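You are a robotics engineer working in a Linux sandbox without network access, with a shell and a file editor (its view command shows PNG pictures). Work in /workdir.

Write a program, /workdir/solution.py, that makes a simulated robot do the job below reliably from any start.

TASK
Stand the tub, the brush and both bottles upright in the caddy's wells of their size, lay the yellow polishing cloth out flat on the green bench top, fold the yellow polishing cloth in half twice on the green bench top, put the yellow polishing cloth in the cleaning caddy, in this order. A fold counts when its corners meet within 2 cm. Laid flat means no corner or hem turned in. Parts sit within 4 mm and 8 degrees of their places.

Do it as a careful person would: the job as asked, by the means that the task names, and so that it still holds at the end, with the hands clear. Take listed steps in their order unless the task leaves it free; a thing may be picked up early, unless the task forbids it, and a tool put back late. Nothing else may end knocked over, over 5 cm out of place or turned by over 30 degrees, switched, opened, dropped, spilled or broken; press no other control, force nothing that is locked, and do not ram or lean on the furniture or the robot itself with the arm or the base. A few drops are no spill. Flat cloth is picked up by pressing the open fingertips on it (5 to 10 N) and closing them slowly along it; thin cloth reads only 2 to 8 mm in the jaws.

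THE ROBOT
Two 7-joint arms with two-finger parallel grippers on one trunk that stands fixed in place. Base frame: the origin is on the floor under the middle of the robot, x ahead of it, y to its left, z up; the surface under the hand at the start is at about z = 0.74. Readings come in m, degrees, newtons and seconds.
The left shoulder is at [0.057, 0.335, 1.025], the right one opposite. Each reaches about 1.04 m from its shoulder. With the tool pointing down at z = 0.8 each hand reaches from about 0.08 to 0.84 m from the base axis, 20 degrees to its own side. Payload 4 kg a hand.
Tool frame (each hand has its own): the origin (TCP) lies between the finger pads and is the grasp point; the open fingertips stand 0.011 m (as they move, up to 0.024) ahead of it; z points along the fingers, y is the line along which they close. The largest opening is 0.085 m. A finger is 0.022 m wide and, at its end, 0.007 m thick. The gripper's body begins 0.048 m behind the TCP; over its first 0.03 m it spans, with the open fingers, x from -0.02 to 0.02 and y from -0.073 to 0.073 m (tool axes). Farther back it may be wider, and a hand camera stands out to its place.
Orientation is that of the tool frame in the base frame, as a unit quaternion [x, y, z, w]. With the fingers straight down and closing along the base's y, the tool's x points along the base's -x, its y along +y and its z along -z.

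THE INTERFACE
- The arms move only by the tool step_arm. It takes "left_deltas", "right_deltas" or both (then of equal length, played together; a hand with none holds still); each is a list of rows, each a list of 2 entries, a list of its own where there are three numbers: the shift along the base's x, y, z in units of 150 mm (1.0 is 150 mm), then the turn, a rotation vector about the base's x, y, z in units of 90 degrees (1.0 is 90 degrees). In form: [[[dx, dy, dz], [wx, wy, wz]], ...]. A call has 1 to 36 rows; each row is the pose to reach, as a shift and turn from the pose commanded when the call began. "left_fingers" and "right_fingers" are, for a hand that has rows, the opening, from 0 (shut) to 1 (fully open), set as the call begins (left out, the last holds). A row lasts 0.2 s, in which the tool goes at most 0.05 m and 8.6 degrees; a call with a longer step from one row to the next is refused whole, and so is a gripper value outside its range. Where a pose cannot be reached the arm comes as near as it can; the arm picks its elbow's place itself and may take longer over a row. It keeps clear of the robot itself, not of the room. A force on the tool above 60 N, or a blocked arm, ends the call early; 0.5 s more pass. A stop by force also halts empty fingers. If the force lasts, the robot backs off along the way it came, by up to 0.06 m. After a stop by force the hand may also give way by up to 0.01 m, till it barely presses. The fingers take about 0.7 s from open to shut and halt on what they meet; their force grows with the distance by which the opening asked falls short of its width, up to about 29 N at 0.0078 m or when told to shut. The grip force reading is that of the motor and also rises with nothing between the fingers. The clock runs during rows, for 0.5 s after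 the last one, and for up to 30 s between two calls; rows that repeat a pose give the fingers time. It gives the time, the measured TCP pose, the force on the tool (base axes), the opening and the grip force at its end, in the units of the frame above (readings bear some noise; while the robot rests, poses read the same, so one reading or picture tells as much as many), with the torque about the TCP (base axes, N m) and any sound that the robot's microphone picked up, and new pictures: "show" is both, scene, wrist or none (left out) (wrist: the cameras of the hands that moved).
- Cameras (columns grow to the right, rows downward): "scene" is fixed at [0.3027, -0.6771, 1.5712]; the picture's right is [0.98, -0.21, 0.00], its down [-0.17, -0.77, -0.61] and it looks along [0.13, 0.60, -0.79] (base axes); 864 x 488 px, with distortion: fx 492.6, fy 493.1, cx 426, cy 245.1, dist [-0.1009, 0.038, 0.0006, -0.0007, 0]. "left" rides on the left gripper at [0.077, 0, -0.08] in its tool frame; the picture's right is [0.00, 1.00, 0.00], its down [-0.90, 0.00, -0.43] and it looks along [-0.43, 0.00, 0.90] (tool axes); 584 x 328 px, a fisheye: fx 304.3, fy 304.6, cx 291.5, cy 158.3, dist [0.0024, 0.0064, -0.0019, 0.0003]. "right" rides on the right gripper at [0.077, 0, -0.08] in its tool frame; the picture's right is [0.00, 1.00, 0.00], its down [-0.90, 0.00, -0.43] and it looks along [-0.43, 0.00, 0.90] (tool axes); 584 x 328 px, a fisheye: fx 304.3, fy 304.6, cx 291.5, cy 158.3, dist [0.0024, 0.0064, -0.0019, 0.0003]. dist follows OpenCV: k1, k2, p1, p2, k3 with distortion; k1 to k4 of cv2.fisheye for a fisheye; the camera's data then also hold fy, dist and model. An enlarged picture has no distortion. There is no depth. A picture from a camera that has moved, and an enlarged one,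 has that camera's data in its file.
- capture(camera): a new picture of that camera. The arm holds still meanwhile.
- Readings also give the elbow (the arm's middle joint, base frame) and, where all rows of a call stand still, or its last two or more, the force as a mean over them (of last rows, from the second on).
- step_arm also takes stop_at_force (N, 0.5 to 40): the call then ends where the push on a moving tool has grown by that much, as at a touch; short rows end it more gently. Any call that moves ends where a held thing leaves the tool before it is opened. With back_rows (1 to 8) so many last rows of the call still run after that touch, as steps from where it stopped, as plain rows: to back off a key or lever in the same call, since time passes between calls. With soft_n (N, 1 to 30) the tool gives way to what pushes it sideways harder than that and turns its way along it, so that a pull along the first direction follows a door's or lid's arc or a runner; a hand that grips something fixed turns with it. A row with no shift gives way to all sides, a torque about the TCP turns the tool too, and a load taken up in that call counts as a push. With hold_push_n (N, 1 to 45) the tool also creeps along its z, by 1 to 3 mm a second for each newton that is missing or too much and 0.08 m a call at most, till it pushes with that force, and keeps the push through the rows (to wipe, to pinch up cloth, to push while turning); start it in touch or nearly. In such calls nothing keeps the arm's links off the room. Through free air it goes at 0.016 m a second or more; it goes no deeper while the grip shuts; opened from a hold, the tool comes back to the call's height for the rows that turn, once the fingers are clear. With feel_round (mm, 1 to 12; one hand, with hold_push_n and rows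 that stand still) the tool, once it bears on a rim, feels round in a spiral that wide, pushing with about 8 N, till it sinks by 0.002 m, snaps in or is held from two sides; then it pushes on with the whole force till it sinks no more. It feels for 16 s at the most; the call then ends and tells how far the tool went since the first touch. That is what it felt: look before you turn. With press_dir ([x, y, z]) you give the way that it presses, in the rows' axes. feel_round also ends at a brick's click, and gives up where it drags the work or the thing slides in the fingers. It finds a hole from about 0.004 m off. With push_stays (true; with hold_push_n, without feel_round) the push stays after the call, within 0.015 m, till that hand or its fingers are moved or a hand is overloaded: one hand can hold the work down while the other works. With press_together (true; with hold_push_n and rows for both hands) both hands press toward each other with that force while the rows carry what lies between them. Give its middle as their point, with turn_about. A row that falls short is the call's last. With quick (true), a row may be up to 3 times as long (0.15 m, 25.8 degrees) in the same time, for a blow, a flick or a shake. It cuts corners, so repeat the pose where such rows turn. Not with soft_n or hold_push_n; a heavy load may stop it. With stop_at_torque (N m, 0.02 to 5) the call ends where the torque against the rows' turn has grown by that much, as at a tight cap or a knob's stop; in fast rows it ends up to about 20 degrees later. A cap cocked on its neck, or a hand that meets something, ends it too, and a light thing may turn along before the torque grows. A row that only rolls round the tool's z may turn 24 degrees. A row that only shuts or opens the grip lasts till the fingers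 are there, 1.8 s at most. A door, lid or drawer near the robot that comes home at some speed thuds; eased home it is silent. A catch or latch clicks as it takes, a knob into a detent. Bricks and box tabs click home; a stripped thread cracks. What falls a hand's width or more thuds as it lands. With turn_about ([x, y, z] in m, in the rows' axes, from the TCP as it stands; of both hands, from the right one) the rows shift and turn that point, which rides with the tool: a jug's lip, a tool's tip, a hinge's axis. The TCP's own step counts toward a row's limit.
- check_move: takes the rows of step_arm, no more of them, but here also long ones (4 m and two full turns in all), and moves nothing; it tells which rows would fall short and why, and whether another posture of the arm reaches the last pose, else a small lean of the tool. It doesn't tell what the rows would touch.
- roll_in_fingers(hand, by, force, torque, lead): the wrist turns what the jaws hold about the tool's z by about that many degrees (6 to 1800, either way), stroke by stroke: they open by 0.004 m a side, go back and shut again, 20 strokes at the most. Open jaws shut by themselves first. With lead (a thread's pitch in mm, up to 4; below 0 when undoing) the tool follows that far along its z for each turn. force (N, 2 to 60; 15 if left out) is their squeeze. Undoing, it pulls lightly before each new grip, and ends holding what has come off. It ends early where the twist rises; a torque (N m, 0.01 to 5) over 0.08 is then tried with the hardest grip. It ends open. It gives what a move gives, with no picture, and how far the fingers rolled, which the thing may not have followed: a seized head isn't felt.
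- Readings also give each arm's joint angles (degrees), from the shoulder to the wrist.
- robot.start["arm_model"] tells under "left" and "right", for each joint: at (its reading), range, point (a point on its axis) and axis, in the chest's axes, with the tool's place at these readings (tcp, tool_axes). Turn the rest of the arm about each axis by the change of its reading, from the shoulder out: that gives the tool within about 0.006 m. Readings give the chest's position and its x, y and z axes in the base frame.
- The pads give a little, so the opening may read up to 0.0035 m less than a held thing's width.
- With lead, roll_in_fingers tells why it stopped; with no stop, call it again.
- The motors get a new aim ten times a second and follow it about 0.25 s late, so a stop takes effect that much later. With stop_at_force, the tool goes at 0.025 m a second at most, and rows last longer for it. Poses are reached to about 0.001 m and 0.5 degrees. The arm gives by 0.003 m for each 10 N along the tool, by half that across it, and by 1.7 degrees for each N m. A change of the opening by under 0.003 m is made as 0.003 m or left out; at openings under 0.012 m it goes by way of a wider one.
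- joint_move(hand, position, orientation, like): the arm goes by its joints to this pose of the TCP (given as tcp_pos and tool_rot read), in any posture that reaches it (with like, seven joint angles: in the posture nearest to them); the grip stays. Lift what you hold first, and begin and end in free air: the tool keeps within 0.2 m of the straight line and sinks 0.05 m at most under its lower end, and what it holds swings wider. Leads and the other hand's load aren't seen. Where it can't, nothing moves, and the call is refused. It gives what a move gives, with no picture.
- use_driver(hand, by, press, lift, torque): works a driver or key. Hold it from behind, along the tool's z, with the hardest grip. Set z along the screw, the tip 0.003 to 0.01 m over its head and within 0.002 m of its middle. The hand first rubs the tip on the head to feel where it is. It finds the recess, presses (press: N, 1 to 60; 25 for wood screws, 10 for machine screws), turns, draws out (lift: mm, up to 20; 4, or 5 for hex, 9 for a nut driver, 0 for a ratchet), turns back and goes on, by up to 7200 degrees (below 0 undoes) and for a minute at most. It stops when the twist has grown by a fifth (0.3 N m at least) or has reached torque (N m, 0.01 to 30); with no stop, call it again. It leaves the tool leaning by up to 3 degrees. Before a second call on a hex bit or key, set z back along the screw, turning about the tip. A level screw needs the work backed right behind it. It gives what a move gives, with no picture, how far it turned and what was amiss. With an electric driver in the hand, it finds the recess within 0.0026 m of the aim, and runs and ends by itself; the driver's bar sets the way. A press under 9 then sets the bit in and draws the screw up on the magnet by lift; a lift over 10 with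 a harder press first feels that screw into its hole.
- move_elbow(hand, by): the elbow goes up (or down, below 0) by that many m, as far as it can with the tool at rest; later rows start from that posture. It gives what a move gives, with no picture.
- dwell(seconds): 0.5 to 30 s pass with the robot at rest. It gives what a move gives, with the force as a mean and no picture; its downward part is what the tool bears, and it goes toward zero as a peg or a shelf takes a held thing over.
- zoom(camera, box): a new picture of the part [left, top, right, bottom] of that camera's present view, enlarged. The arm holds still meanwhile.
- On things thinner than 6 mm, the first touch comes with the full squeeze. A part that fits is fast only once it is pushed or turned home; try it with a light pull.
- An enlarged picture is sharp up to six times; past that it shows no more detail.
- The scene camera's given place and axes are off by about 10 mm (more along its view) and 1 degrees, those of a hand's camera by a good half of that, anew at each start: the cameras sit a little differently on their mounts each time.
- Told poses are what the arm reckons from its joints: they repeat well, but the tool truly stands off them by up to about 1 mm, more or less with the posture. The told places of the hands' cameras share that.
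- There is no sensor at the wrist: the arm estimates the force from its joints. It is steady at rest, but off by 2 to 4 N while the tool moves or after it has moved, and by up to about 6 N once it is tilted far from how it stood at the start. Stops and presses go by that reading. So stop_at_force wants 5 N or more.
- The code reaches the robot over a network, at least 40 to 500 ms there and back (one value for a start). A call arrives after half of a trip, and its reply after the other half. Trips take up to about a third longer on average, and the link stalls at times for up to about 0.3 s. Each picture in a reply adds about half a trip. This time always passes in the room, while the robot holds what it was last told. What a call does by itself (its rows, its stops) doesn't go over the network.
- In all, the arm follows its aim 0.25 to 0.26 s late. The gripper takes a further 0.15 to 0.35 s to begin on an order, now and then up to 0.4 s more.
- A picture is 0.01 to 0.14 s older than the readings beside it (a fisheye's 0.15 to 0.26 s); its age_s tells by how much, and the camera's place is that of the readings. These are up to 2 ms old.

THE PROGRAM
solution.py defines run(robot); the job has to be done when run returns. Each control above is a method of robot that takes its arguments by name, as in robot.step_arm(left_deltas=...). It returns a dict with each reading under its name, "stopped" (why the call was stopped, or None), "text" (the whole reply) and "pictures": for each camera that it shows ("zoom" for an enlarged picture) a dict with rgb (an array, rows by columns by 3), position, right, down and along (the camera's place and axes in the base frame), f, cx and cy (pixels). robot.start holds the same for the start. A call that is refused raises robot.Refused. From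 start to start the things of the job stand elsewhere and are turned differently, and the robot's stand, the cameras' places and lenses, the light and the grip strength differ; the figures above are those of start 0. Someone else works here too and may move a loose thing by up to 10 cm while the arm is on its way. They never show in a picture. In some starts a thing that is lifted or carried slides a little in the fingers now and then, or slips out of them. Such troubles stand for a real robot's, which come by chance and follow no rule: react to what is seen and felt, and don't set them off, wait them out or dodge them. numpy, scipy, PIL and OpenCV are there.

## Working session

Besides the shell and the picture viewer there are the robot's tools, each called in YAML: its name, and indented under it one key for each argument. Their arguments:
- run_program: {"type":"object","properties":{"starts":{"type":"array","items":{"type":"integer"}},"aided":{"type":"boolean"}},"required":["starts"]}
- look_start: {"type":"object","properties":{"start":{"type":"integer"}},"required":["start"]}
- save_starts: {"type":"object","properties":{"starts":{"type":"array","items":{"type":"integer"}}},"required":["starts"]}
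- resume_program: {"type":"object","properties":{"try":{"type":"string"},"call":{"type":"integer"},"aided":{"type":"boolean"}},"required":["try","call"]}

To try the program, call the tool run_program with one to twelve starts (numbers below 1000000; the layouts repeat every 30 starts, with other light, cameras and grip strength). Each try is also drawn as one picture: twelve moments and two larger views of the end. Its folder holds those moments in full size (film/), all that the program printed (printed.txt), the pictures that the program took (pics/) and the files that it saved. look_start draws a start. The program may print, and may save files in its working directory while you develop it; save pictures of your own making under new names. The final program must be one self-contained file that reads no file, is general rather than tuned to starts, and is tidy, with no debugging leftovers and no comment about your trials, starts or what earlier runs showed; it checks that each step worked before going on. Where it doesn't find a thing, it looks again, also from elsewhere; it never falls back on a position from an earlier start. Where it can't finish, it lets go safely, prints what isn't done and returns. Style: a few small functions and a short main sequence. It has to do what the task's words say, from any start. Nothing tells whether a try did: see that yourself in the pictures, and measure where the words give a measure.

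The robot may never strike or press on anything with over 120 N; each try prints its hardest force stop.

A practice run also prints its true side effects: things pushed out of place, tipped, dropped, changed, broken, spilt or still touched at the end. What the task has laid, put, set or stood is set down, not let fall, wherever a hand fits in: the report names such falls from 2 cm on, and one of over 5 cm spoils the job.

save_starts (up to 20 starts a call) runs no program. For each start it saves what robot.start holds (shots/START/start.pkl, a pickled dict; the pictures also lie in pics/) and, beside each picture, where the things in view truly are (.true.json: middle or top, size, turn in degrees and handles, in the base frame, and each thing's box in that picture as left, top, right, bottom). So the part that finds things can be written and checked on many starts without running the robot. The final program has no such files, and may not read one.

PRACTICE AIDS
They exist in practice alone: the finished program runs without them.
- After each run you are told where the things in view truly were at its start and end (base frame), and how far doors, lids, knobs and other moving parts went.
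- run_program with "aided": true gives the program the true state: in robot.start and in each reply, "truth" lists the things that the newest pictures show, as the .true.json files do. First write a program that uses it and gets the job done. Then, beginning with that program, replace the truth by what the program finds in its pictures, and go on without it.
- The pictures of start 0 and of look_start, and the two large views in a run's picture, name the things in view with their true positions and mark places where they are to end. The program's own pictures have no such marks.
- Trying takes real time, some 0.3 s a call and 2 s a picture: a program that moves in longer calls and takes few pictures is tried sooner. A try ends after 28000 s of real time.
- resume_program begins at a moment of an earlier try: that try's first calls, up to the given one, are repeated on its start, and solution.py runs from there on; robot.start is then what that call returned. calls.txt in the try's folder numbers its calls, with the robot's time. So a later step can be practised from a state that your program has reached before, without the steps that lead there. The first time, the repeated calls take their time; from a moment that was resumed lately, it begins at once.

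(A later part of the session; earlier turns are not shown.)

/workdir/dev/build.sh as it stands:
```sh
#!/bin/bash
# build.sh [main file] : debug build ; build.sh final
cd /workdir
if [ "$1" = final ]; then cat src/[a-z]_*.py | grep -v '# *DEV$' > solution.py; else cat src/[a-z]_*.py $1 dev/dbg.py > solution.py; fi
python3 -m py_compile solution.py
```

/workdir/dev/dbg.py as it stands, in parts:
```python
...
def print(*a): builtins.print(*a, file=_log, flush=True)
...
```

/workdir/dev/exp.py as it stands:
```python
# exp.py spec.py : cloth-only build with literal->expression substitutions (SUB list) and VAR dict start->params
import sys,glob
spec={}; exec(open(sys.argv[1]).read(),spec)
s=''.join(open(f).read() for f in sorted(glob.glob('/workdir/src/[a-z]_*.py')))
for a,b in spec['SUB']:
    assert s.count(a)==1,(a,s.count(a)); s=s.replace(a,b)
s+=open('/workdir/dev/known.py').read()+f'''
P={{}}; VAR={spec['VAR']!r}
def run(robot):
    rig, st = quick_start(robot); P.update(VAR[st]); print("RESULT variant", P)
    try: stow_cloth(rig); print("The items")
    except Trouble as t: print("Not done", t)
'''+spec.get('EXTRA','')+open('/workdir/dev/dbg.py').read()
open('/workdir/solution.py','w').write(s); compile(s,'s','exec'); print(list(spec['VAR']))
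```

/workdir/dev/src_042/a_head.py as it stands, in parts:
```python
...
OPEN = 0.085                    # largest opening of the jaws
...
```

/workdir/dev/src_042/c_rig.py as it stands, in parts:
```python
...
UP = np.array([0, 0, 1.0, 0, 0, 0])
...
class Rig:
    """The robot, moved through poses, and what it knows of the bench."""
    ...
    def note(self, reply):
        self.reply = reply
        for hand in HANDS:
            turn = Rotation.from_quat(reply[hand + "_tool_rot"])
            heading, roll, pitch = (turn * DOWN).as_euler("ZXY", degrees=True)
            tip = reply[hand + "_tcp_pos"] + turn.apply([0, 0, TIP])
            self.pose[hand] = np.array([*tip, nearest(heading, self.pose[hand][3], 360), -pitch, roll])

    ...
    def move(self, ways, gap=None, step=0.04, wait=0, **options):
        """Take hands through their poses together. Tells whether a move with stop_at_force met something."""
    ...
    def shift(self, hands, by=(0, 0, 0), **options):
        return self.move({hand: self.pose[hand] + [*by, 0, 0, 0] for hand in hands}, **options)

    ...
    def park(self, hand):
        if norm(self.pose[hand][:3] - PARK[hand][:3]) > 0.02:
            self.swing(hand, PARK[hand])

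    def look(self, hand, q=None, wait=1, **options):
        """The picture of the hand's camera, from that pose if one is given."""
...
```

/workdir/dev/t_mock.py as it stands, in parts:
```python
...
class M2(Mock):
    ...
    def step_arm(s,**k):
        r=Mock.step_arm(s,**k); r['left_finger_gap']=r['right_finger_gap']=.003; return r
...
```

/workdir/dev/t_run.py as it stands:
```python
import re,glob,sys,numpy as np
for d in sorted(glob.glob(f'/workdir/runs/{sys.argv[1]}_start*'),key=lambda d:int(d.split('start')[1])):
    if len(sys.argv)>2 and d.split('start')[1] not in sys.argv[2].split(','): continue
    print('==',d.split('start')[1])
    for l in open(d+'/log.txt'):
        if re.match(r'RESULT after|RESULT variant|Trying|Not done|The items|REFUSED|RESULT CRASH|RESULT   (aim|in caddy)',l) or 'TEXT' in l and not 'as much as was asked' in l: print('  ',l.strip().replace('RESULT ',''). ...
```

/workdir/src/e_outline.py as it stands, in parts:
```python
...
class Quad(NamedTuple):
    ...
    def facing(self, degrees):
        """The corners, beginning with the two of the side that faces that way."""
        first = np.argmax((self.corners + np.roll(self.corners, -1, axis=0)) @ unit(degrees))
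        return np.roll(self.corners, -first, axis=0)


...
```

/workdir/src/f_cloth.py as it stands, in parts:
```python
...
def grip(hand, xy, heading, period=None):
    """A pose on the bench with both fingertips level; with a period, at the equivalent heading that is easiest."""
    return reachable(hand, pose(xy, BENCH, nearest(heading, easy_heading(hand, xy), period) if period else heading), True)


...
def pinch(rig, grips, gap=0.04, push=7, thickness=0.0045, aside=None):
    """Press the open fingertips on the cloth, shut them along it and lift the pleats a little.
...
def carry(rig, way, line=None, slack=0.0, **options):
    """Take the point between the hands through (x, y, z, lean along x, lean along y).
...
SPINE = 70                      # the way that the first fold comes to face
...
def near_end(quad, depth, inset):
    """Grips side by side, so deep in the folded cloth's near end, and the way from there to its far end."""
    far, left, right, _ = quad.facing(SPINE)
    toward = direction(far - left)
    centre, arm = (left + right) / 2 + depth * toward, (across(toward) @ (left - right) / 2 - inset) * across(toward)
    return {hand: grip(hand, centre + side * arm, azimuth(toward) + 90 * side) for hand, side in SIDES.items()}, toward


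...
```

run_program:
  starts: [10]
  aided: true

```text
start 10: the program ran to its end; ended at 20 s after 9 calls; force stops 0; side effects: none; picture: runs/045_start10/film.png
truly, at the start (base frame, m): cleaning caddy middle [0.437, 0.266, 0.754], turned -90.0 degrees; green swab tub middle [0.263, 0.325, 0.78], turned -89.0 degrees; blue screen spray middle [0.265, 0.195, 0.792], turned -89.0 degrees; red keyboard brush middle [0.264, 0.257, 0.78], turned -89.0 degrees; orange dropper bottle middle [0.266, 0.137, 0.779], turned -89.0 degrees; yellow polishing cloth middle [0.395, -0.187, 0.759], its own corners [[0.462, -0.21, 0.741], [0.472, -0.116, 0.741], [0.305, -0.204, 0.741], [0.391, -0.313, 0.741]], 25% lying open; green bench top top [0.53, -0.205, 0.74], turned -90.0 degrees; cleaning caddy top [0.437, 0.3, 0.744], turned -90.0 degrees; bottle tray middle [0.264, 0.237, 0.744], turned -89.0 degrees
truly, at the end (base frame, m): cleaning caddy middle [0.437, 0.266, 0.754], turned -90.0 degrees; green swab tub middle [0.263, 0.325, 0.78], turned -89.0 degrees; blue screen spray middle [0.265, 0.195, 0.792], turned -89.0 degrees; red keyboard brush middle [0.264, 0.257, 0.78], turned -89.0 degrees; orange dropper bottle middle [0.266, 0.137, 0.779], turned -89.0 degrees; yellow polishing cloth middle [0.395, -0.187, 0.759], its own corners [[0.462, -0.21, 0.741], [0.472, -0.116, 0.741], [0.305, -0.204, 0.741], [0.391, -0.313, 0.741]], 25% lying open; green bench top top [0.53, -0.205, 0.74], turned -90.0 degrees; cleaning caddy top [0.437, 0.3, 0.744], turned -90.0 degrees; bottle tray middle [0.264, 0.237, 0.744], turned -89.0 degrees
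```

```bash
cd /workdir && grep -E "RESULT|TEXT|Trace" runs/045_start10/log.txt | cut -c1-250
```

```text
   TEXT ['stopped in row 1 (right hand): the held thing left the tool; the commanded pose is now the measured one']
RESULT 1 0 1.9000000000000004 0.03 [-1.6, 4.8, 4.3] [0.624, -0.4434, 0.7636]
RESULT 2 0.002 1.9000000000000021 0.0488 [-4.2, 4.0, 26.5] [0.6234, -0.4445, 0.7611]
   TEXT ['stopped in row 2 (right hand): the held thing left the tool; the commanded pose is now the measured one']
Traceback (most recent call last):
RESULT CRASH
```

```bash
cd /workdir && cat > dev/e29.py <<'E'
def run(robot):
    rig = Rig(robot); rig.park("right")
    q = grip("right", np.array([.62, -.45]), 0)
    for n, by, f in ((2, .002, 7), (4, .002, 7), (8, .002, 7), (12, .002, 7), (18, .002, 7), (4, .002, 14), (8, .002, 14), (12, .002, 14), (8, .002, None)):
      try:
        rig.move({"right": [q + .05 * UP, q - .008 * UP]}, gap=.085, wait=3)
        rig.shift(["right"], hold_push_n=f or 7, press_dir=[0, 0, -1], wait=3); t = rig.reply["t"]
        r = robot.step_arm(right_deltas=[[[0, by * (k + 1) / .15, 0], [0, 0, 0]] for k in range(n)], hold_push_n=f or 7, press_dir=[0, 0, -1], **({"right_fingers": 0} if f else {})); rig.note(r)
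        print("RESULT", n, by, f, r["t"] - t, r["right_finger_gap"], r["right_wrist_force"], r["right_tcp_pos"])
        rig.shift(["right"], [0, 0, .05], gap=.085)
      except Trouble as e: print("RESULT", e)
E
dev/build.sh dev/e29.py
```

```text
(no output)
```

run_program:
  starts: [10]
  aided: true

```text
start 10: the program ran to its end; ended at 68 s after 37 calls; force stops 0; side effects: none; picture: runs/046_start10/film.png
truly, at the start (base frame, m): cleaning caddy middle [0.437, 0.266, 0.754], turned -90.0 degrees; green swab tub middle [0.263, 0.325, 0.78], turned -89.0 degrees; blue screen spray middle [0.265, 0.195, 0.792], turned -89.0 degrees; red keyboard brush middle [0.264, 0.257, 0.78], turned -89.0 degrees; orange dropper bottle middle [0.266, 0.137, 0.779], turned -89.0 degrees; yellow polishing cloth middle [0.395, -0.187, 0.759], its own corners [[0.462, -0.21, 0.741], [0.472, -0.116, 0.741], [0.305, -0.204, 0.741], [0.391, -0.313, 0.741]], 25% lying open; green bench top top [0.53, -0.205, 0.74], turned -90.0 degrees; cleaning caddy top [0.437, 0.3, 0.744], turned -90.0 degrees; bottle tray middle [0.264, 0.237, 0.744], turned -89.0 degrees
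truly, at the end (base frame, m): cleaning caddy middle [0.437, 0.266, 0.754], turned -90.0 degrees; green swab tub middle [0.263, 0.325, 0.78], turned -89.0 degrees; blue screen spray middle [0.265, 0.195, 0.792], turned -89.0 degrees; red keyboard brush middle [0.264, 0.257, 0.78], turned -89.0 degrees; orange dropper bottle middle [0.266, 0.137, 0.779], turned -89.0 degrees; yellow polishing cloth middle [0.395, -0.187, 0.759], its own corners [[0.462, -0.21, 0.741], [0.472, -0.116, 0.741], [0.305, -0.204, 0.741], [0.391, -0.313, 0.741]], 25% lying open; green bench top top [0.53, -0.205, 0.74], turned -90.0 degrees; cleaning caddy top [0.437, 0.3, 0.744], turned -90.0 degrees; bottle tray middle [0.264, 0.237, 0.744], turned -89.0 degrees
```

```bash
cd /workdir && grep -E "RESULT|TEXT|Trace" runs/046_start10/log.txt | cut -c1-250
```

```text
RESULT 2 0.002 7 1.8000000000000007 0.0128 [-2.5, 2.7, 23.6] [0.6244, -0.4447, 0.7641]
RESULT 4 0.002 7 1.2999999999999972 0.0572 [-4.8, 0.4, 18.5] [0.6218, -0.4409, 0.7595]
   TEXT ['stopped in row 7 (right hand): the held thing left the tool; the commanded pose is now the measured one']
RESULT 8 0.002 7 2.0 0.0 [0.3, -0.2, 1.7] [0.6236, -0.4365, 0.7641]
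   TEXT ['stopped in row 7 (right hand): the held thing left the tool; the commanded pose is now the measured one']
RESULT 12 0.002 7 1.8000000000000007 0.0104 [-1.1, 3.5, 4.1] [0.6235, -0.4352, 0.7643]
   TEXT ['stopped in row 9 (right hand): the held thing left the tool; the commanded pose is now the measured one']
RESULT 18 0.002 7 2.3000000000000043 0.0 [-0.2, -0.5, 1.2] [0.6223, -0.4322, 0.7639]
RESULT 4 0.002 14 2.5 0.0 [-2.3, 2.6, 27.4] [0.6261, -0.4396, 0.764]
   TEXT ['stopped in row 8 (right hand): the held thing left the tool; the commanded pose is now the measured one']
RESULT 8 0.002 14 2.1000000000000014 0.0 [-0.5, -1.1, 0.6] [0.6233, -0.4364, 0.7641]
RESULT 12 0.002 14 3.0 0.0 [1.4, -6.3, 12.6] [0.6236, -0.4317, 0.7638]
RESULT 8 0.002 None 2.200000000000003 0.086 [-0.7, -5.6, 6.4] [0.6207, -0.4365, 0.7502]
```

```bash
cd /workdir && cat > dev/x47.py <<'E'
SUB=[("range(14)","range(8)"),
("thickness=0.0045, aside=None):","thickness=0.0045, aside=None, anchor=None):"),
("    for _ in range(2):          # a pleat","""    for opening in np.arange(gap - .008, .012, -.008) if anchor is not None else ():
        with suppress(Trouble):
            rig.shift(grips, [*(.004 * anchor), 0], hold_push_n=push, press_dir=[0, 0, -1], gap=opening)
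    for _ in range(2):          # a pleat"""),
("push=8, thickness=0.005)","push=8, thickness=0.005, anchor=toward)"),
("quad.facing(SPINE)[3] - 0.013 * toward","quad.facing(SPINE)[3] - 0.004 * toward"),
("    pinch(rig, near_end(quad, 0.0365, 0.018)[0], OPEN, 14, 0.009)\n","    grips, toward = near_end(quad, 0.0365, 0.018)\n    pinch(rig, grips, OPEN, P['push'], 0.009, anchor=toward if P['anchor'] else None)\n    rig.look('right')\n"),
("    carry(rig, way[2:], step=0.015)\n","    rig.look('right')\n    carry(rig, way[2:], step=0.015)\n")]
S=[4,14,24,10,23,11,17,8,3,16,9,13]
VAR={s:{'push':(10,14,18)[k%3],'anchor':(1,1,0)[k%3]} for k,s in enumerate(S)}
E
python3 dev/exp.py dev/x47.py
```

```text
[4, 14, 24, 10, 23, 11, 17, 8, 3, 16, 9, 13]
```

run_program:
  starts: [4,14,24,10,23,11,17,8,3,16,9,13]
  aided: true

```text
start 4: the program ran to its end; ended at 317 s after 132 calls; force stops 0; side effects: none; picture: runs/047_start4/film.png
truly, at the start (base frame, m): cleaning caddy middle [0.44, 0.063, 0.754], turned -92.0 degrees; green swab tub middle [0.258, 0.167, 0.78], turned -92.0 degrees; blue screen spray middle [0.252, 0.037, 0.792], turned -92.0 degrees; red keyboard brush middle [0.255, 0.099, 0.78], turned -92.0 degrees; orange dropper bottle middle [0.25, -0.021, 0.779], turned -92.0 degrees; yellow polishing cloth middle [0.395, -0.337, 0.759], its own corners [[0.462, -0.36, 0.741], [0.472, -0.266, 0.741], [0.305, -0.354, 0.741], [0.391, -0.463, 0.741]], 25% lying open; green bench top top [0.53, -0.355, 0.74], turned -90.0 degrees; cleaning caddy top [0.441, 0.097, 0.744], turned -92.0 degrees; bottle tray middle [0.254, 0.079, 0.744], turned -92.0 degrees
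truly, at the end (base frame, m): cleaning caddy middle [0.44, 0.063, 0.754], turned -92.0 degrees; green swab tub middle [0.258, 0.167, 0.78], turned -92.0 degrees; blue screen spray middle [0.252, 0.037, 0.792], turned -92.0 degrees; red keyboard brush middle [0.255, 0.099, 0.78], turned -92.0 degrees; orange dropper bottle middle [0.25, -0.021, 0.779], turned -92.0 degrees; yellow polishing cloth middle [0.473, 0.109, 0.753], its own corners [[0.536, 0.031, 0.749], [0.543, 0.039, 0.766], [0.538, 0.031, 0.758], [0.534, 0.036, 0.747]], 23% lying open; green bench top top [0.53, -0.355, 0.74], turned -90.0 degrees; cleaning caddy top [0.441, 0.097, 0.744], turned -92.0 degrees; bottle tray middle [0.254, 0.079, 0.744], turned -92.0 degrees

start 14: the program ran to its end; ended at 316 s after 116 calls; force stops 0; side effects: none; picture: runs/047_start14/film.png
truly, at the start (base frame, m): cleaning caddy middle [0.444, 0.074, 0.754], turned -91.0 degrees; green swab tub middle [0.265, 0.16, 0.78], turned -96.0 degrees; blue screen spray middle [0.251, 0.03, 0.792], turned -96.0 degrees; red keyboard brush middle [0.257, 0.092, 0.78], turned -96.0 degrees; orange dropper bottle middle [0.244, -0.027, 0.779], turned -96.0 degrees; yellow polishing cloth middle [0.395, -0.337, 0.759], its own corners [[0.462, -0.36, 0.741], [0.472, -0.266, 0.741], [0.305, -0.354, 0.741], [0.391, -0.463, 0.741]], 25% lying open; green bench top top [0.53, -0.355, 0.74], turned -90.0 degrees; cleaning caddy top [0.445, 0.108, 0.744], turned -91.0 degrees; bottle tray middle [0.255, 0.072, 0.744], turned -96.0 degrees
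truly, at the end (base frame, m): cleaning caddy middle [0.444, 0.074, 0.754], turned -91.0 degrees; green swab tub middle [0.265, 0.16, 0.78], turned -96.0 degrees; blue screen spray middle [0.251, 0.03, 0.792], turned -96.0 degrees; red keyboard brush middle [0.257, 0.092, 0.78], turned -96.0 degrees; orange dropper bottle middle [0.244, -0.027, 0.779], turned -96.0 degrees; yellow polishing cloth middle [0.484, 0.12, 0.752], its own corners [[0.547, 0.045, 0.769], [0.543, 0.048, 0.778], [0.542, 0.047, 0.764], [0.547, 0.049, 0.762]], 22% lying open; green bench top top [0.53, -0.355, 0.74], turned -90.0 degrees; cleaning caddy top [0.445, 0.108, 0.744], turned -91.0 degrees; bottle tray middle [0.255, 0.072, 0.744], turned -96.0 degrees

start 24: the program ran to its end; ended at 264 s after 113 calls; force stops 0; side effects: none; picture: runs/047_start24/film.png
truly, at the start (base frame, m): cleaning caddy middle [0.54, 0.059, 0.754], turned -89.0 degrees; green swab tub middle [0.352, 0.177, 0.78], turned -89.0 degrees; blue screen spray middle [0.354, 0.047, 0.792], turned -89.0 degrees; red keyboard brush middle [0.353, 0.109, 0.78], turned -89.0 degrees; orange dropper bottle middle [0.355, -0.011, 0.779], turned -89.0 degrees; yellow polishing cloth middle [0.495, -0.337, 0.759], its own corners [[0.562, -0.36, 0.741], [0.572, -0.266, 0.741], [0.405, -0.354, 0.741], [0.491, -0.463, 0.741]], 25% lying open; green bench top top [0.63, -0.355, 0.74], turned -90.0 degrees; cleaning caddy top [0.54, 0.093, 0.744], turned -89.0 degrees; bottle tray middle [0.353, 0.089, 0.744], turned -89.0 degrees
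truly, at the end (base frame, m): cleaning caddy middle [0.54, 0.059, 0.754], turned -89.0 degrees; green swab tub middle [0.352, 0.177, 0.78], turned -89.0 degrees; blue screen spray middle [0.354, 0.047, 0.792], turned -89.0 degrees; red keyboard brush middle [0.353, 0.109, 0.78], turned -89.0 degrees; orange dropper bottle middle [0.355, -0.011, 0.779], turned -89.0 degrees; yellow polishing cloth middle [0.578, 0.108, 0.752], its own corners [[0.643, 0.034, 0.768], [0.637, 0.044, 0.775], [0.639, 0.039, 0.764], [0.644, 0.04, 0.763]], 24% lying open; green bench top top [0.63, -0.355, 0.74], turned -90.0 degrees; cleaning caddy top [0.54, 0.093, 0.744], turned -89.0 degrees; bottle tray middle [0.353, 0.089, 0.744], turned -89.0 degrees

start 10: the program ran to its end; ended at 276 s after 116 calls; force stops 0; side effects: none; picture: runs/047_start10/film.png
truly, at the start (base frame, m): cleaning caddy middle [0.437, 0.266, 0.754], turned -90.0 degrees; green swab tub middle [0.263, 0.325, 0.78], turned -89.0 degrees; blue screen spray middle [0.265, 0.195, 0.792], turned -89.0 degrees; red keyboard brush middle [0.264, 0.257, 0.78], turned -89.0 degrees; orange dropper bottle middle [0.266, 0.137, 0.779], turned -89.0 degrees; yellow polishing cloth middle [0.395, -0.187, 0.759], its own corners [[0.462, -0.21, 0.741], [0.472, -0.116, 0.741], [0.305, -0.204, 0.741], [0.391, -0.313, 0.741]], 25% lying open; green bench top top [0.53, -0.205, 0.74], turned -90.0 degrees; cleaning caddy top [0.437, 0.3, 0.744], turned -90.0 degrees; bottle tray middle [0.264, 0.237, 0.744], turned -89.0 degrees
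truly, at the end (base frame, m): cleaning caddy middle [0.437, 0.266, 0.754], turned -90.0 degrees; green swab tub middle [0.263, 0.325, 0.78], turned -89.0 degrees; blue screen spray middle [0.265, 0.195, 0.792], turned -89.0 degrees; red keyboard brush middle [0.264, 0.257, 0.78], turned -89.0 degrees; orange dropper bottle middle [0.266, 0.137, 0.779], turned -89.0 degrees; yellow polishing cloth middle [0.473, 0.309, 0.753], its own corners [[0.541, 0.231, 0.771], [0.534, 0.226, 0.762], [0.519, 0.227, 0.754], [0.54, 0.256, 0.768]], 24% lying open; green bench top top [0.53, -0.205, 0.74], turned -90.0 degrees; cleaning caddy top [0.437, 0.3, 0.744], turned -90.0 degrees; bottle tray middle [0.264, 0.237, 0.744], turned -89.0 degrees

start 23: the program ran to its end; ended at 401 s after 167 calls; force stops 0; side effects: polishing cloth is still touched; picture: runs/047_start23/film.png
truly, at the start (base frame, m): cleaning caddy middle [0.505, 0.27, 0.754], turned -90.0 degrees; green swab tub middle [0.331, 0.367, 0.78], turned -91.0 degrees; blue screen spray middle [0.329, 0.237, 0.792], turned -91.0 degrees; red keyboard brush middle [0.33, 0.299, 0.78], turned -91.0 degrees; orange dropper bottle middle [0.327, 0.179, 0.779], turned -91.0 degrees; yellow polishing cloth middle [0.445, -0.137, 0.759], its own corners [[0.512, -0.16, 0.741], [0.522, -0.066, 0.741], [0.355, -0.154, 0.741], [0.441, -0.263, 0.741]], 25% lying open; green bench top top [0.58, -0.155, 0.74], turned -90.0 degrees; cleaning caddy top [0.505, 0.304, 0.744], turned -90.0 degrees; bottle tray middle [0.33, 0.279, 0.744], turned -91.0 degrees
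truly, at the end (base frame, m): cleaning caddy middle [0.505, 0.27, 0.754], turned -90.0 degrees; green swab tub middle [0.331, 0.367, 0.78], turned -91.0 degrees; blue screen spray middle [0.329, 0.237, 0.792], turned -91.0 degrees; red keyboard brush middle [0.33, 0.299, 0.78], turned -91.0 degrees; orange dropper bottle middle [0.327, 0.179, 0.779], turned -91.0 degrees; yellow polishing cloth middle [0.579, -0.117, 0.748], its own corners [[0.403, -0.084, 0.741], [0.701, -0.182, 0.766], [0.639, -0.246, 0.752], [0.658, 0.043, 0.755]], 52% lying open; green bench top top [0.58, -0.155, 0.74], turned -90.0 degrees; cleaning caddy top [0.505, 0.304, 0.744], turned -90.0 degrees; bottle tray middle [0.33, 0.279, 0.744], turned -91.0 degrees

start 11: the program ran to its end; ended at 261 s after 104 calls; force stops 0; side effects: none; picture: runs/047_start11/film.png
truly, at the start (base frame, m): cleaning caddy middle [0.555, 0.22, 0.754], turned -90.0 degrees; green swab tub middle [0.363, 0.331, 0.78], turned -90.0 degrees; blue screen spray middle [0.362, 0.201, 0.792], turned -90.0 degrees; red keyboard brush middle [0.363, 0.263, 0.78], turned -90.0 degrees; orange dropper bottle middle [0.362, 0.143, 0.779], turned -90.0 degrees; yellow polishing cloth middle [0.495, -0.187, 0.759], its own corners [[0.562, -0.21, 0.741], [0.572, -0.116, 0.741], [0.405, -0.204, 0.741], [0.491, -0.313, 0.741]], 25% lying open; green bench top top [0.63, -0.205, 0.74], turned -90.0 degrees; cleaning caddy top [0.555, 0.254, 0.744], turned -90.0 degrees; bottle tray middle [0.362, 0.243, 0.744], turned -90.0 degrees
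truly, at the end (base frame, m): cleaning caddy middle [0.555, 0.22, 0.754], turned -90.0 degrees; green swab tub middle [0.363, 0.331, 0.78], turned -90.0 degrees; blue screen spray middle [0.362, 0.201, 0.792], turned -90.0 degrees; red keyboard brush middle [0.363, 0.263, 0.78], turned -90.0 degrees; orange dropper bottle middle [0.362, 0.143, 0.779], turned -90.0 degrees; yellow polishing cloth middle [0.586, 0.263, 0.752], its own corners [[0.65, 0.18, 0.752], [0.65, 0.185, 0.769], [0.568, 0.204, 0.76], [0.649, 0.188, 0.75]], 24% lying open; green bench top top [0.63, -0.205, 0.74], turned -90.0 degrees; cleaning caddy top [0.555, 0.254, 0.744], turned -90.0 degrees; bottle tray middle [0.362, 0.243, 0.744], turned -90.0 degrees

start 17: the program ran to its end; ended at 314 s after 113 calls; force stops 0; side effects: none; picture: runs/047_start17/film.png
truly, at the start (base frame, m): cleaning caddy middle [0.543, 0.221, 0.754], turned -87.0 degrees; green swab tub middle [0.362, 0.31, 0.78], turned -94.0 degrees; blue screen spray middle [0.353, 0.18, 0.792], turned -94.0 degrees; red keyboard brush middle [0.357, 0.242, 0.78], turned -94.0 degrees; orange dropper bottle middle [0.349, 0.122, 0.779], turned -94.0 degrees; yellow polishing cloth middle [0.495, -0.187, 0.759], its own corners [[0.562, -0.21, 0.741], [0.572, -0.116, 0.741], [0.405, -0.204, 0.741], [0.491, -0.313, 0.741]], 25% lying open; green bench top top [0.63, -0.205, 0.74], turned -90.0 degrees; cleaning caddy top [0.542, 0.255, 0.744], turned -87.0 degrees; bottle tray middle [0.356, 0.222, 0.744], turned -94.0 degrees
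truly, at the end (base frame, m): cleaning caddy middle [0.543, 0.221, 0.754], turned -87.0 degrees; green swab tub middle [0.362, 0.31, 0.78], turned -94.0 degrees; blue screen spray middle [0.353, 0.18, 0.792], turned -94.0 degrees; red keyboard brush middle [0.357, 0.242, 0.78], turned -94.0 degrees; orange dropper bottle middle [0.349, 0.122, 0.779], turned -94.0 degrees; yellow polishing cloth middle [0.583, 0.267, 0.752], its own corners [[0.644, 0.202, 0.782], [0.644, 0.191, 0.769], [0.639, 0.19, 0.754], [0.645, 0.209, 0.779]], 23% lying open; green bench top top [0.63, -0.205, 0.74], turned -90.0 degrees; cleaning caddy top [0.542, 0.255, 0.744], turned -87.0 degrees; bottle tray middle [0.356, 0.222, 0.744], turned -94.0 degrees

start 8: the program ran to its end; ended at 278 s after 116 calls; force stops 0; side effects: none; picture: runs/047_start8/film.png
truly, at the start (base frame, m): cleaning caddy middle [0.6, 0.162, 0.754], turned -90.0 degrees; green swab tub middle [0.403, 0.246, 0.78], turned -90.0 degrees; blue screen spray middle [0.404, 0.116, 0.792], turned -90.0 degrees; red keyboard brush middle [0.404, 0.178, 0.78], turned -90.0 degrees; orange dropper bottle middle [0.405, 0.058, 0.779], turned -90.0 degrees; yellow polishing cloth middle [0.545, -0.237, 0.759], its own corners [[0.612, -0.26, 0.741], [0.622, -0.166, 0.741], [0.455, -0.254, 0.741], [0.541, -0.363, 0.741]], 25% lying open; green bench top top [0.68, -0.255, 0.74], turned -90.0 degrees; cleaning caddy top [0.6, 0.196, 0.744], turned -90.0 degrees; bottle tray middle [0.404, 0.158, 0.744], turned -90.0 degrees
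truly, at the end (base frame, m): cleaning caddy middle [0.6, 0.162, 0.754], turned -90.0 degrees; green swab tub middle [0.403, 0.246, 0.78], turned -90.0 degrees; blue screen spray middle [0.404, 0.116, 0.792], turned -90.0 degrees; red keyboard brush middle [0.404, 0.178, 0.78], turned -90.0 degrees; orange dropper bottle middle [0.405, 0.058, 0.779], turned -90.0 degrees; yellow polishing cloth middle [0.633, 0.202, 0.752], its own corners [[0.7, 0.122, 0.749], [0.7, 0.125, 0.757], [0.701, 0.126, 0.758], [0.695, 0.128, 0.747]], 23% lying open; green bench top top [0.68, -0.255, 0.74], turned -90.0 degrees; cleaning caddy top [0.6, 0.196, 0.744], turned -90.0 degrees; bottle tray middle [0.404, 0.158, 0.744], turned -90.0 degrees

start 3: the program ran to its end; ended at 269 s after 104 calls; force stops 0; side effects: none; picture: runs/047_start3/film.png
truly, at the start (base frame, m): cleaning caddy middle [0.553, 0.17, 0.754], turned -91.0 degrees; green swab tub middle [0.357, 0.254, 0.78], turned -90.0 degrees; blue screen spray middle [0.357, 0.124, 0.792], turned -90.0 degrees; red keyboard brush middle [0.357, 0.186, 0.78], turned -90.0 degrees; orange dropper bottle middle [0.358, 0.066, 0.779], turned -90.0 degrees; yellow polishing cloth middle [0.495, -0.237, 0.759], its own corners [[0.562, -0.26, 0.741], [0.572, -0.166, 0.741], [0.405, -0.254, 0.741], [0.491, -0.363, 0.741]], 25% lying open; green bench top top [0.63, -0.255, 0.74], turned -90.0 degrees; cleaning caddy top [0.554, 0.204, 0.744], turned -91.0 degrees; bottle tray middle [0.357, 0.166, 0.744], turned -90.0 degrees
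truly, at the end (base frame, m): cleaning caddy middle [0.553, 0.17, 0.754], turned -91.0 degrees; green swab tub middle [0.357, 0.254, 0.78], turned -90.0 degrees; blue screen spray middle [0.357, 0.124, 0.792], turned -90.0 degrees; red keyboard brush middle [0.357, 0.186, 0.78], turned -90.0 degrees; orange dropper bottle middle [0.358, 0.066, 0.779], turned -90.0 degrees; yellow polishing cloth middle [0.589, 0.219, 0.752], its own corners [[0.655, 0.155, 0.768], [0.652, 0.156, 0.775], [0.65, 0.155, 0.777], [0.656, 0.159, 0.766]], 22% lying open; green bench top top [0.63, -0.255, 0.74], turned -90.0 degrees; cleaning caddy top [0.554, 0.204, 0.744], turned -91.0 degrees; bottle tray middle [0.357, 0.166, 0.744], turned -90.0 degrees

start 16: the program ran to its end; ended at 276 s after 116 calls; force stops 0; side effects: none; picture: runs/047_start16/film.png
truly, at the start (base frame, m): cleaning caddy middle [0.449, 0.189, 0.754], turned -92.0 degrees; green swab tub middle [0.268, 0.269, 0.78], turned -97.0 degrees; blue screen spray middle [0.253, 0.14, 0.792], turned -97.0 degrees; red keyboard brush middle [0.26, 0.202, 0.78], turned -97.0 degrees; orange dropper bottle middle [0.247, 0.082, 0.779], turned -97.0 degrees; yellow polishing cloth middle [0.395, -0.237, 0.759], its own corners [[0.462, -0.26, 0.741], [0.472, -0.166, 0.741], [0.305, -0.254, 0.741], [0.391, -0.363, 0.741]], 25% lying open; green bench top top [0.53, -0.255, 0.74], turned -90.0 degrees; cleaning caddy top [0.45, 0.223, 0.744], turned -92.0 degrees; bottle tray middle [0.258, 0.182, 0.744], turned -97.0 degrees
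truly, at the end (base frame, m): cleaning caddy middle [0.449, 0.189, 0.754], turned -92.0 degrees; green swab tub middle [0.268, 0.269, 0.78], turned -97.0 degrees; blue screen spray middle [0.253, 0.14, 0.792], turned -97.0 degrees; red keyboard brush middle [0.26, 0.202, 0.78], turned -97.0 degrees; orange dropper bottle middle [0.247, 0.082, 0.779], turned -97.0 degrees; yellow polishing cloth middle [0.49, 0.233, 0.753], its own corners [[0.551, 0.154, 0.772], [0.552, 0.156, 0.774], [0.544, 0.158, 0.769], [0.543, 0.156, 0.753]], 21% lying open; green bench top top [0.53, -0.255, 0.74], turned -90.0 degrees; cleaning caddy top [0.45, 0.223, 0.744], turned -92.0 degrees; bottle tray middle [0.258, 0.182, 0.744], turned -97.0 degrees

start 9: the program ran to its end; ended at 323 s after 120 calls; force stops 0; side effects: none; picture: runs/047_start9/film.png
truly, at the start (base frame, m): cleaning caddy middle [0.502, 0.157, 0.754], turned -88.0 degrees; green swab tub middle [0.311, 0.287, 0.78], turned -88.0 degrees; blue screen spray middle [0.315, 0.157, 0.792], turned -88.0 degrees; red keyboard brush middle [0.313, 0.219, 0.78], turned -88.0 degrees; orange dropper bottle middle [0.317, 0.099, 0.779], turned -88.0 degrees; yellow polishing cloth middle [0.445, -0.237, 0.759], its own corners [[0.512, -0.26, 0.741], [0.522, -0.166, 0.741], [0.355, -0.254, 0.741], [0.441, -0.363, 0.741]], 25% lying open; green bench top top [0.58, -0.255, 0.74], turned -90.0 degrees; cleaning caddy top [0.501, 0.191, 0.744], turned -88.0 degrees; bottle tray middle [0.314, 0.199, 0.744], turned -88.0 degrees
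truly, at the end (base frame, m): cleaning caddy middle [0.502, 0.157, 0.754], turned -88.0 degrees; green swab tub middle [0.311, 0.287, 0.78], turned -88.0 degrees; blue screen spray middle [0.315, 0.157, 0.792], turned -88.0 degrees; red keyboard brush middle [0.313, 0.219, 0.78], turned -88.0 degrees; orange dropper bottle middle [0.317, 0.099, 0.779], turned -88.0 degrees; yellow polishing cloth middle [0.472, -0.198, 0.741], its own corners [[0.628, -0.358, 0.741], [0.603, -0.067, 0.75], [0.319, -0.041, 0.753], [0.325, -0.337, 0.762]], 99% lying open; green bench top top [0.58, -0.255, 0.74], turned -90.0 degrees; cleaning caddy top [0.501, 0.191, 0.744], turned -88.0 degrees; bottle tray middle [0.314, 0.199, 0.744], turned -88.0 degrees

start 13: the program ran to its end; ended at 272 s after 104 calls; force stops 0; side effects: none; picture: runs/047_start13/film.png
truly, at the start (base frame, m): cleaning caddy middle [0.495, 0.158, 0.754], turned -91.0 degrees; green swab tub middle [0.308, 0.288, 0.78], turned -90.0 degrees; blue screen spray middle [0.309, 0.158, 0.792], turned -90.0 degrees; red keyboard brush middle [0.308, 0.22, 0.78], turned -90.0 degrees; orange dropper bottle middle [0.309, 0.1, 0.779], turned -90.0 degrees; yellow polishing cloth middle [0.445, -0.237, 0.759], its own corners [[0.512, -0.26, 0.741], [0.522, -0.166, 0.741], [0.355, -0.254, 0.741], [0.441, -0.363, 0.741]], 25% lying open; green bench top top [0.58, -0.255, 0.74], turned -90.0 degrees; cleaning caddy top [0.496, 0.192, 0.744], turned -91.0 degrees; bottle tray middle [0.308, 0.2, 0.744], turned -90.0 degrees
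truly, at the end (base frame, m): cleaning caddy middle [0.495, 0.158, 0.754], turned -91.0 degrees; green swab tub middle [0.308, 0.288, 0.78], turned -90.0 degrees; blue screen spray middle [0.309, 0.158, 0.792], turned -90.0 degrees; red keyboard brush middle [0.308, 0.22, 0.78], turned -90.0 degrees; orange dropper bottle middle [0.309, 0.1, 0.779], turned -90.0 degrees; yellow polishing cloth middle [0.526, 0.207, 0.753], its own corners [[0.597, 0.142, 0.767], [0.595, 0.142, 0.77], [0.59, 0.132, 0.757], [0.598, 0.149, 0.764]], 22% lying open; green bench top top [0.58, -0.255, 0.74], turned -90.0 degrees; cleaning caddy top [0.496, 0.192, 0.744], turned -91.0 degrees; bottle tray middle [0.308, 0.2, 0.744], turned -90.0 degrees
```

```bash
cd /workdir; python3 dev/t_run.py 047 | grep -E 'Trying|Not|CRASH'; python3 dev/t_f5.py 047; python3 dev/t_st.py 047 | cut -c1-150
```

```text
   Trying again: a pose was out of reach
   Not done the cloth's steps kept failing
   Trying again: a pose was out of reach
   Not done the cloth's steps kept failing
047_3    g 9.6, 3.2 c0-c3   6  -2 ->   3  -4 shift  -2  -2 |mid c2-c1  -1  -4 |end c0-c3   2  -5 c2-c1  -1   1 top-bot   7   2 z 11 12 max 13 push:18,anchor:0
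047_4    g 6.3, 3.5 c0-c3   2  -7 ->   2  -6 shift  -2  -2 |mid c2-c1   0   4 |end c0-c3   3  -4 c2-c1  -2   2 top-bot  14   5 z 10 11 max 19 push:10,anchor:1
047_8    g 4.8, 5.6 c0-c3   5  -3 ->   5  -5 shift  -3  -1 |mid c2-c1   0   4 |end c0-c3   4  -5 c2-c1   2   2 top-bot   6   0 z 11 13 max 15 push:14,anchor:1
047_10   g 7.6, 3.2 c0-c3   8  -7 ->   6  -6 shift  -2  -1 |mid c2-c1  -9  13 |end c0-c3   6  -8 c2-c1 -16   2 top-bot -14  -3 z 18 12 max 26 push:10,anchor:1
047_11   g11.2, 3.2 c0-c3   4  -4 ->   3  -4 shift  -5  -3 |mid c2-c1  -1  -7 |end c0-c3   2  -3 c2-c1 -83  13 top-bot -30   9 z 12  8 max 84 push:18,anchor:0
047_13   g 6.3,10.5 c0-c3   3  -6 ->   3  -6 shift  -3   1 |mid c2-c1  -3  -1 |end c0-c3   3  -6 c2-c1  -5   0 top-bot  -5  -1 z 13 13 max 12 push:18,anchor:0
047_14   g12.1, 6.5 c0-c3   4  -5 ->   3  -4 shift  -2  -3 |mid c2-c1   0   6 |end c0-c3   3  -5 c2-c1  -6   6 top-bot  -4   2 z 14 16 max 15 push:14,anchor:1
047_16   g 4.9, 3.0 c0-c3   7  -4 ->   4  -6 shift  -2  -2 |mid c2-c1   0   5 |end c0-c3   4  -7 c2-c1  -2   7 top-bot   3   3 z 12 13 max 12 push:10,anchor:1
047_17   g 6.7, 2.8 c0-c3   5  -6 ->   4  -6 shift  -2  -2 |mid c2-c1 -25  18 |end c0-c3   6  -6 c2-c1  -8   4 top-bot  -5   1 z 16 11 max 15 push:10,anchor:1
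047_23   g 6.3,10.1 c0-c3   4  -4 ->   3  -3 shift  -1   1 |mid c2-c1  -1  -3 |end c0-c3   3  -5 c2-c1  -6  -2 top-bot  -4  -2 z 12 14 max 15 push:14,anchor:1
047_24   g 4.0, 4.0 c0-c3   4  -5 ->  -1  -9 shift  -9  -8 |mid c2-c1  -1   5 |end c0-c3  -3 -11 c2-c1  -4  10 top-bot   2   9 z 16 15 max 24 push:18,anchor:0
== 3 {'push': 18, 'anchor': 0}
   search       x [-4 -4  3  4] y [-2  3  0 -1] dz [ 5  2 12 11] z [ 5  2 12 11] max 12 
   stow         x [67 67 71 75] y [-44 -39 -44 -42] dz [-2 -4  5  5] z [ 4  2 11 11] max 12 ('g9.2/24', 'g6.7/15')
   stow         x [18 15 44 35] y [ 1  7 -4  3] dz [-91 -91 -79 -86] z [67 67 79 72] max 32 ('g8.9/23', 'g6.7/14')
   stow         x [84 85 80 81] y [0 4 0 1] dz [11  9 20 18] z [28 26 37 35] max 12 ('g9.2/23', 'g6.7/14')
== 4 {'push': 10, 'anchor': 1}
   search       x [-7 -8  7  8] y [-3  3  2 -2] dz [ 3  1 11 10] z [ 3  1 11 10] max 18 
   stow         x [55 55 68 71] y [-44 -39 -42 -44] dz [-7 -9  2  1] z [ 4  2 13 12] max 19 ('g11.9/25', 'g7.7/14')
   stow         x [-3 -6 21  7] y [-10   3 -14  -7] dz [-76 -77 -76 -86] z [83 82 83 73] max 31 ('g11.9/25', 'g7.7/13')
   stow         x [73 70 80 81] y [-22 -17 -21 -14] dz [-6 -8  6 12] z [ 8  6 20 26] max 22 ('g11.9/25', 'g7.7/13')
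   search       x [124 122 126 131] y [-22 -17 -22 -14] dz [-180 -182 -171 -163] z [ 9  7 18 26] max 21 ('g39.9/0', 'g40.3/0')
== 8 {'push': 14, 'anchor': 1}
   search       x [-2 -4  4  1] y [-2  4  0 -1] dz [ 3  1 13 11] z [ 3  1 13 11] max 14 
   stow         x [62 60 66 64] y [-47 -41 -47 -47] dz [-5 -7  4  2] z [ 3  1 12 10] max 13 ('g12.8/39', 'g6.8/32')
   stow         x [29 21 48 42] y [-16  -1 -20 -16] dz [-72 -77 -59 -65] z [85 80 98 92] max 37 ('g12.4/39', 'g6.8/31')
   stow         x [83 79 84 84] y [-29 -22 -25 -26] dz [-11 -13  -1  -3] z [ 9  7 19 17] max 13 ('g12.4/39', 'g6.4/30')
   search       x [135 130 136 135] y [-26 -20 -22 -23] dz [-179 -181 -170 -171] z [ 9  7 18 17] max 12 ('g40.4/0', 'g40.4/0')
== 10 {'push': 10, 'anchor': 1}
   search       x [  9   6 -14   0] y [-6  4  5 -2] dz [ 6  1 12 18] z [ 6  1 12 18] max 26 
   stow         x [76 71 43 57] y [-53 -44 -43 -49] dz [-7 -9  8  8] z [ 3  1 18 18] max 37 ('g9.6/19', 'g8.0/20')
   stow         x [17 -1 38 31] y [-11   2 -18 -24] dz [-95 -94 -48 -68] z [ 63  64 110  91] max 63 ('g9.6/18', 'g7.6/20')
   stow         x [86 85 60 76] y [-26   0 -29 -31] dz [11  8 -4  3] z [31 28 16 23] max 40 ('g9.6/19', 'g7.6/20')
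   search       x [136 136 114 130] y [-24   1 -28 -30] dz [-157 -160 -174 -166] z [31 28 14 22] max 38 ('g40.8/0', 'g39.6/0')
== 11 {'push': 18, 'anchor': 0}
   search       x [ 13  12 -49  24] y [-11  -7  30 -11] dz [ 3  1  8 12] z [ 3  1  8 12] max 83 
   stow         x [55 55  3 67] y [-53 -49  -1 -53] dz [-2 -4  6  7] z [ 3  1 11 12] max 82 ('g12.7/21', 'g13.2/22')
   stow         x [11  9 11 31] y [-13 -11   2  -5] dz [-78 -77  12 -83] z [ 65  66 155  60] max 97 ('g10.0/23', 'g11.5/20')
   stow         x [80 78 10 82] y [-28 -20  -2 -23] dz [ -8 -10  11   9] z [13 11 32 30] max 77 ('g10.0/23', 'g11.5/21')
   search       x [133 132  51 133] y [-27 -19  -3 -22] dz [-176 -178 -167 -158] z [12 10 20 29] max 85 ('g40.0/0', 'g39.6/0')
== 13 {'push': 18, 'anchor': 0}
   search       x [ 3  2 -5  0] y [-4  3  1 -1] dz [ 5  3 13 13] z [ 5  3 13 13] max 12 
   stow         x [77 76 64 75] y [-49 -42 -46 -46] dz [ 1 -1  7  8] z [ 6  4 12 13] max 14 ('g6.3/16', 'g11.2/22')
   stow         x [ 5  5 32 27] y [  0   5 -10   0] dz [-102 -102  -75  -95] z [56 56 83 63] max 41 ('g5.9/15', 'g10.9/22')
   stow         x [82 84 79 80] y [ -3   4 -14  -4] dz [17 14  7 20] z [32 29 22 35] max 19 ('g5.9/15', 'g10.9/22')
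   search       x [132 133 125 130] y [ -3   4 -13  -3] dz [-162 -165 -172 -159] z [27 24 17 30] max 20 ('g39.9/0', 'g39.5/0')
== 14 {'push': 14, 'anchor': 1}
   search       x [ 2  1 -3  0] y [-5  1  5 -3] dz [ 6  3 16 14] z [ 6  3 16 14] max 15 
   stow         x [79 77 69 77] y [-49 -44 -39 -47] dz [-2 -5  7  6] z [ 6  3 15 14] max 16 ('g10.4/18', 'g12.1/19')
   stow         x [-4 -4 14 15] y [-7 -3 -5 -7] dz [-99 -95 -79 -96] z [61 65 81 64] max 26 ('g9.5/16', 'g11.6/18')
   stow         x [81 81 76 77] y [-16 -11 -13 -12] dz [16  8 11 24] z [30 22 25 38] max 16 ('g9.5/16', 'g11.6/18')
== 16 {'push': 10, 'anchor': 1}
   search       x [-1 -2  2  2] y [-5  3  4 -3] dz [ 5  2 13 12] z [ 5  2 13 12] max 12 
   stow         x [75 73 72 78] y [-45 -38 -40 -43] dz [-2 -4  8  6] z [ 6  4 16 14] max 12 ('g4.9/30', 'g6.5/20')
   stow         x [23 13 33 32] y [-12  -5 -12 -12] dz [-91 -90 -73 -86] z [68 69 86 73] max 27 ('g4.9/30', 'g6.5/20')
   stow         x [80 72 73 81] y [-24 -21 -20 -22] dz [16 -1 14 18] z [32 15 30 34] max 21 ('g4.9/30', 'g6.5/19')
   search       x [132 124 125 133] y [-22 -20 -18 -20] dz [-159 -178 -162 -157] z [32 13 29 34] max 22 ('g39.9/0', 'g39.9/0')
== 17 {'push': 10, 'anchor': 1}
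   search       x [ 4  1 -5  1] y [-6  3  5 -2] dz [ 5  3 11 16] z [ 5  3 11 16] max 14 
   stow         x [78 75 68 77] y [-49 -42 -41 -43] dz [ -9 -10  -2   5] z [ 3  2 10 17] max 15 ('g8.1/34', 'g10.1/35')
   stow         x [12 12 36 30] y [  3   7 -14 -11] dz [-112 -109  -66  -89] z [45 48 91 68] max 54 ('g8.1/33', 'g10.4/36')
   stow         x [86 86 82 86] y [ -8  -2 -20 -19] dz [22 19 -6  9] z [42 39 14 29] max 31 ('g8.1/33', 'g10.4/36')
== 23 {'push': 14, 'anchor': 1}
   search       x [ 3  2 -5  1] y [-3  4 -1 -1] dz [ 2  1 14 12] z [ 2  1 14 12] max 15 
   stow         x [80 78 67 78] y [-47 -42 -48 -45] dz [-4 -6  4  4] z [ 3  1 11 11] max 16 ('g6.6/34', 'g9.1/43')
   stow         x [11  1 29 25] y [ 19  18 -11   4] dz [-105 -105  -74  -95] z [53 53 84 63] max 50 ('g6.6/33', 'g10.1/42')
   stow         x [92 93 87 90] y [  0   4 -20  -8] dz [11  6  0 11] z [32 27 21 32] max 25 ('g6.6/33', 'g10.1/42')
   search       x [ 61  28 222 148] y [387 421 397 386] dz [-279 -275 -279 -279] z [1 5 1 1] max 195 ('g39.9/0', 'g39.9/0')
   search       x [-147 -180 -113  -23] y [199 104  18  -8] dz [-188 -188 -185 -188] z [1 1 4 1] max 241 ('g39.5/0', 'g39.9/0')
== 24 {'push': 18, 'anchor': 0}
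   search       x [-6  0  2  2] y [-9  1 10 -2] dz [ 1  2 15 16] z [ 1  2 15 16] max 24 
   stow         x [59 64 62 67] y [-60 -52 -46 -52] dz [ 2  1  8 14] z [ 7  6 13 19] max 16 ('g10.8/21', 'g6.4/13')
   stow         x [12 10 25 29] y [-10  -3  -6   1] dz [-94 -93 -74 -89] z [64 65 84 69] max 24 ('g9.2/17', 'g6.4/12')
   stow         x [79 80 75 72] y [-15  -9 -10  -5] dz [15 10 10 22] z [29 24 24 36] max 14 ('g9.2/17', 'g6.4/12')
```

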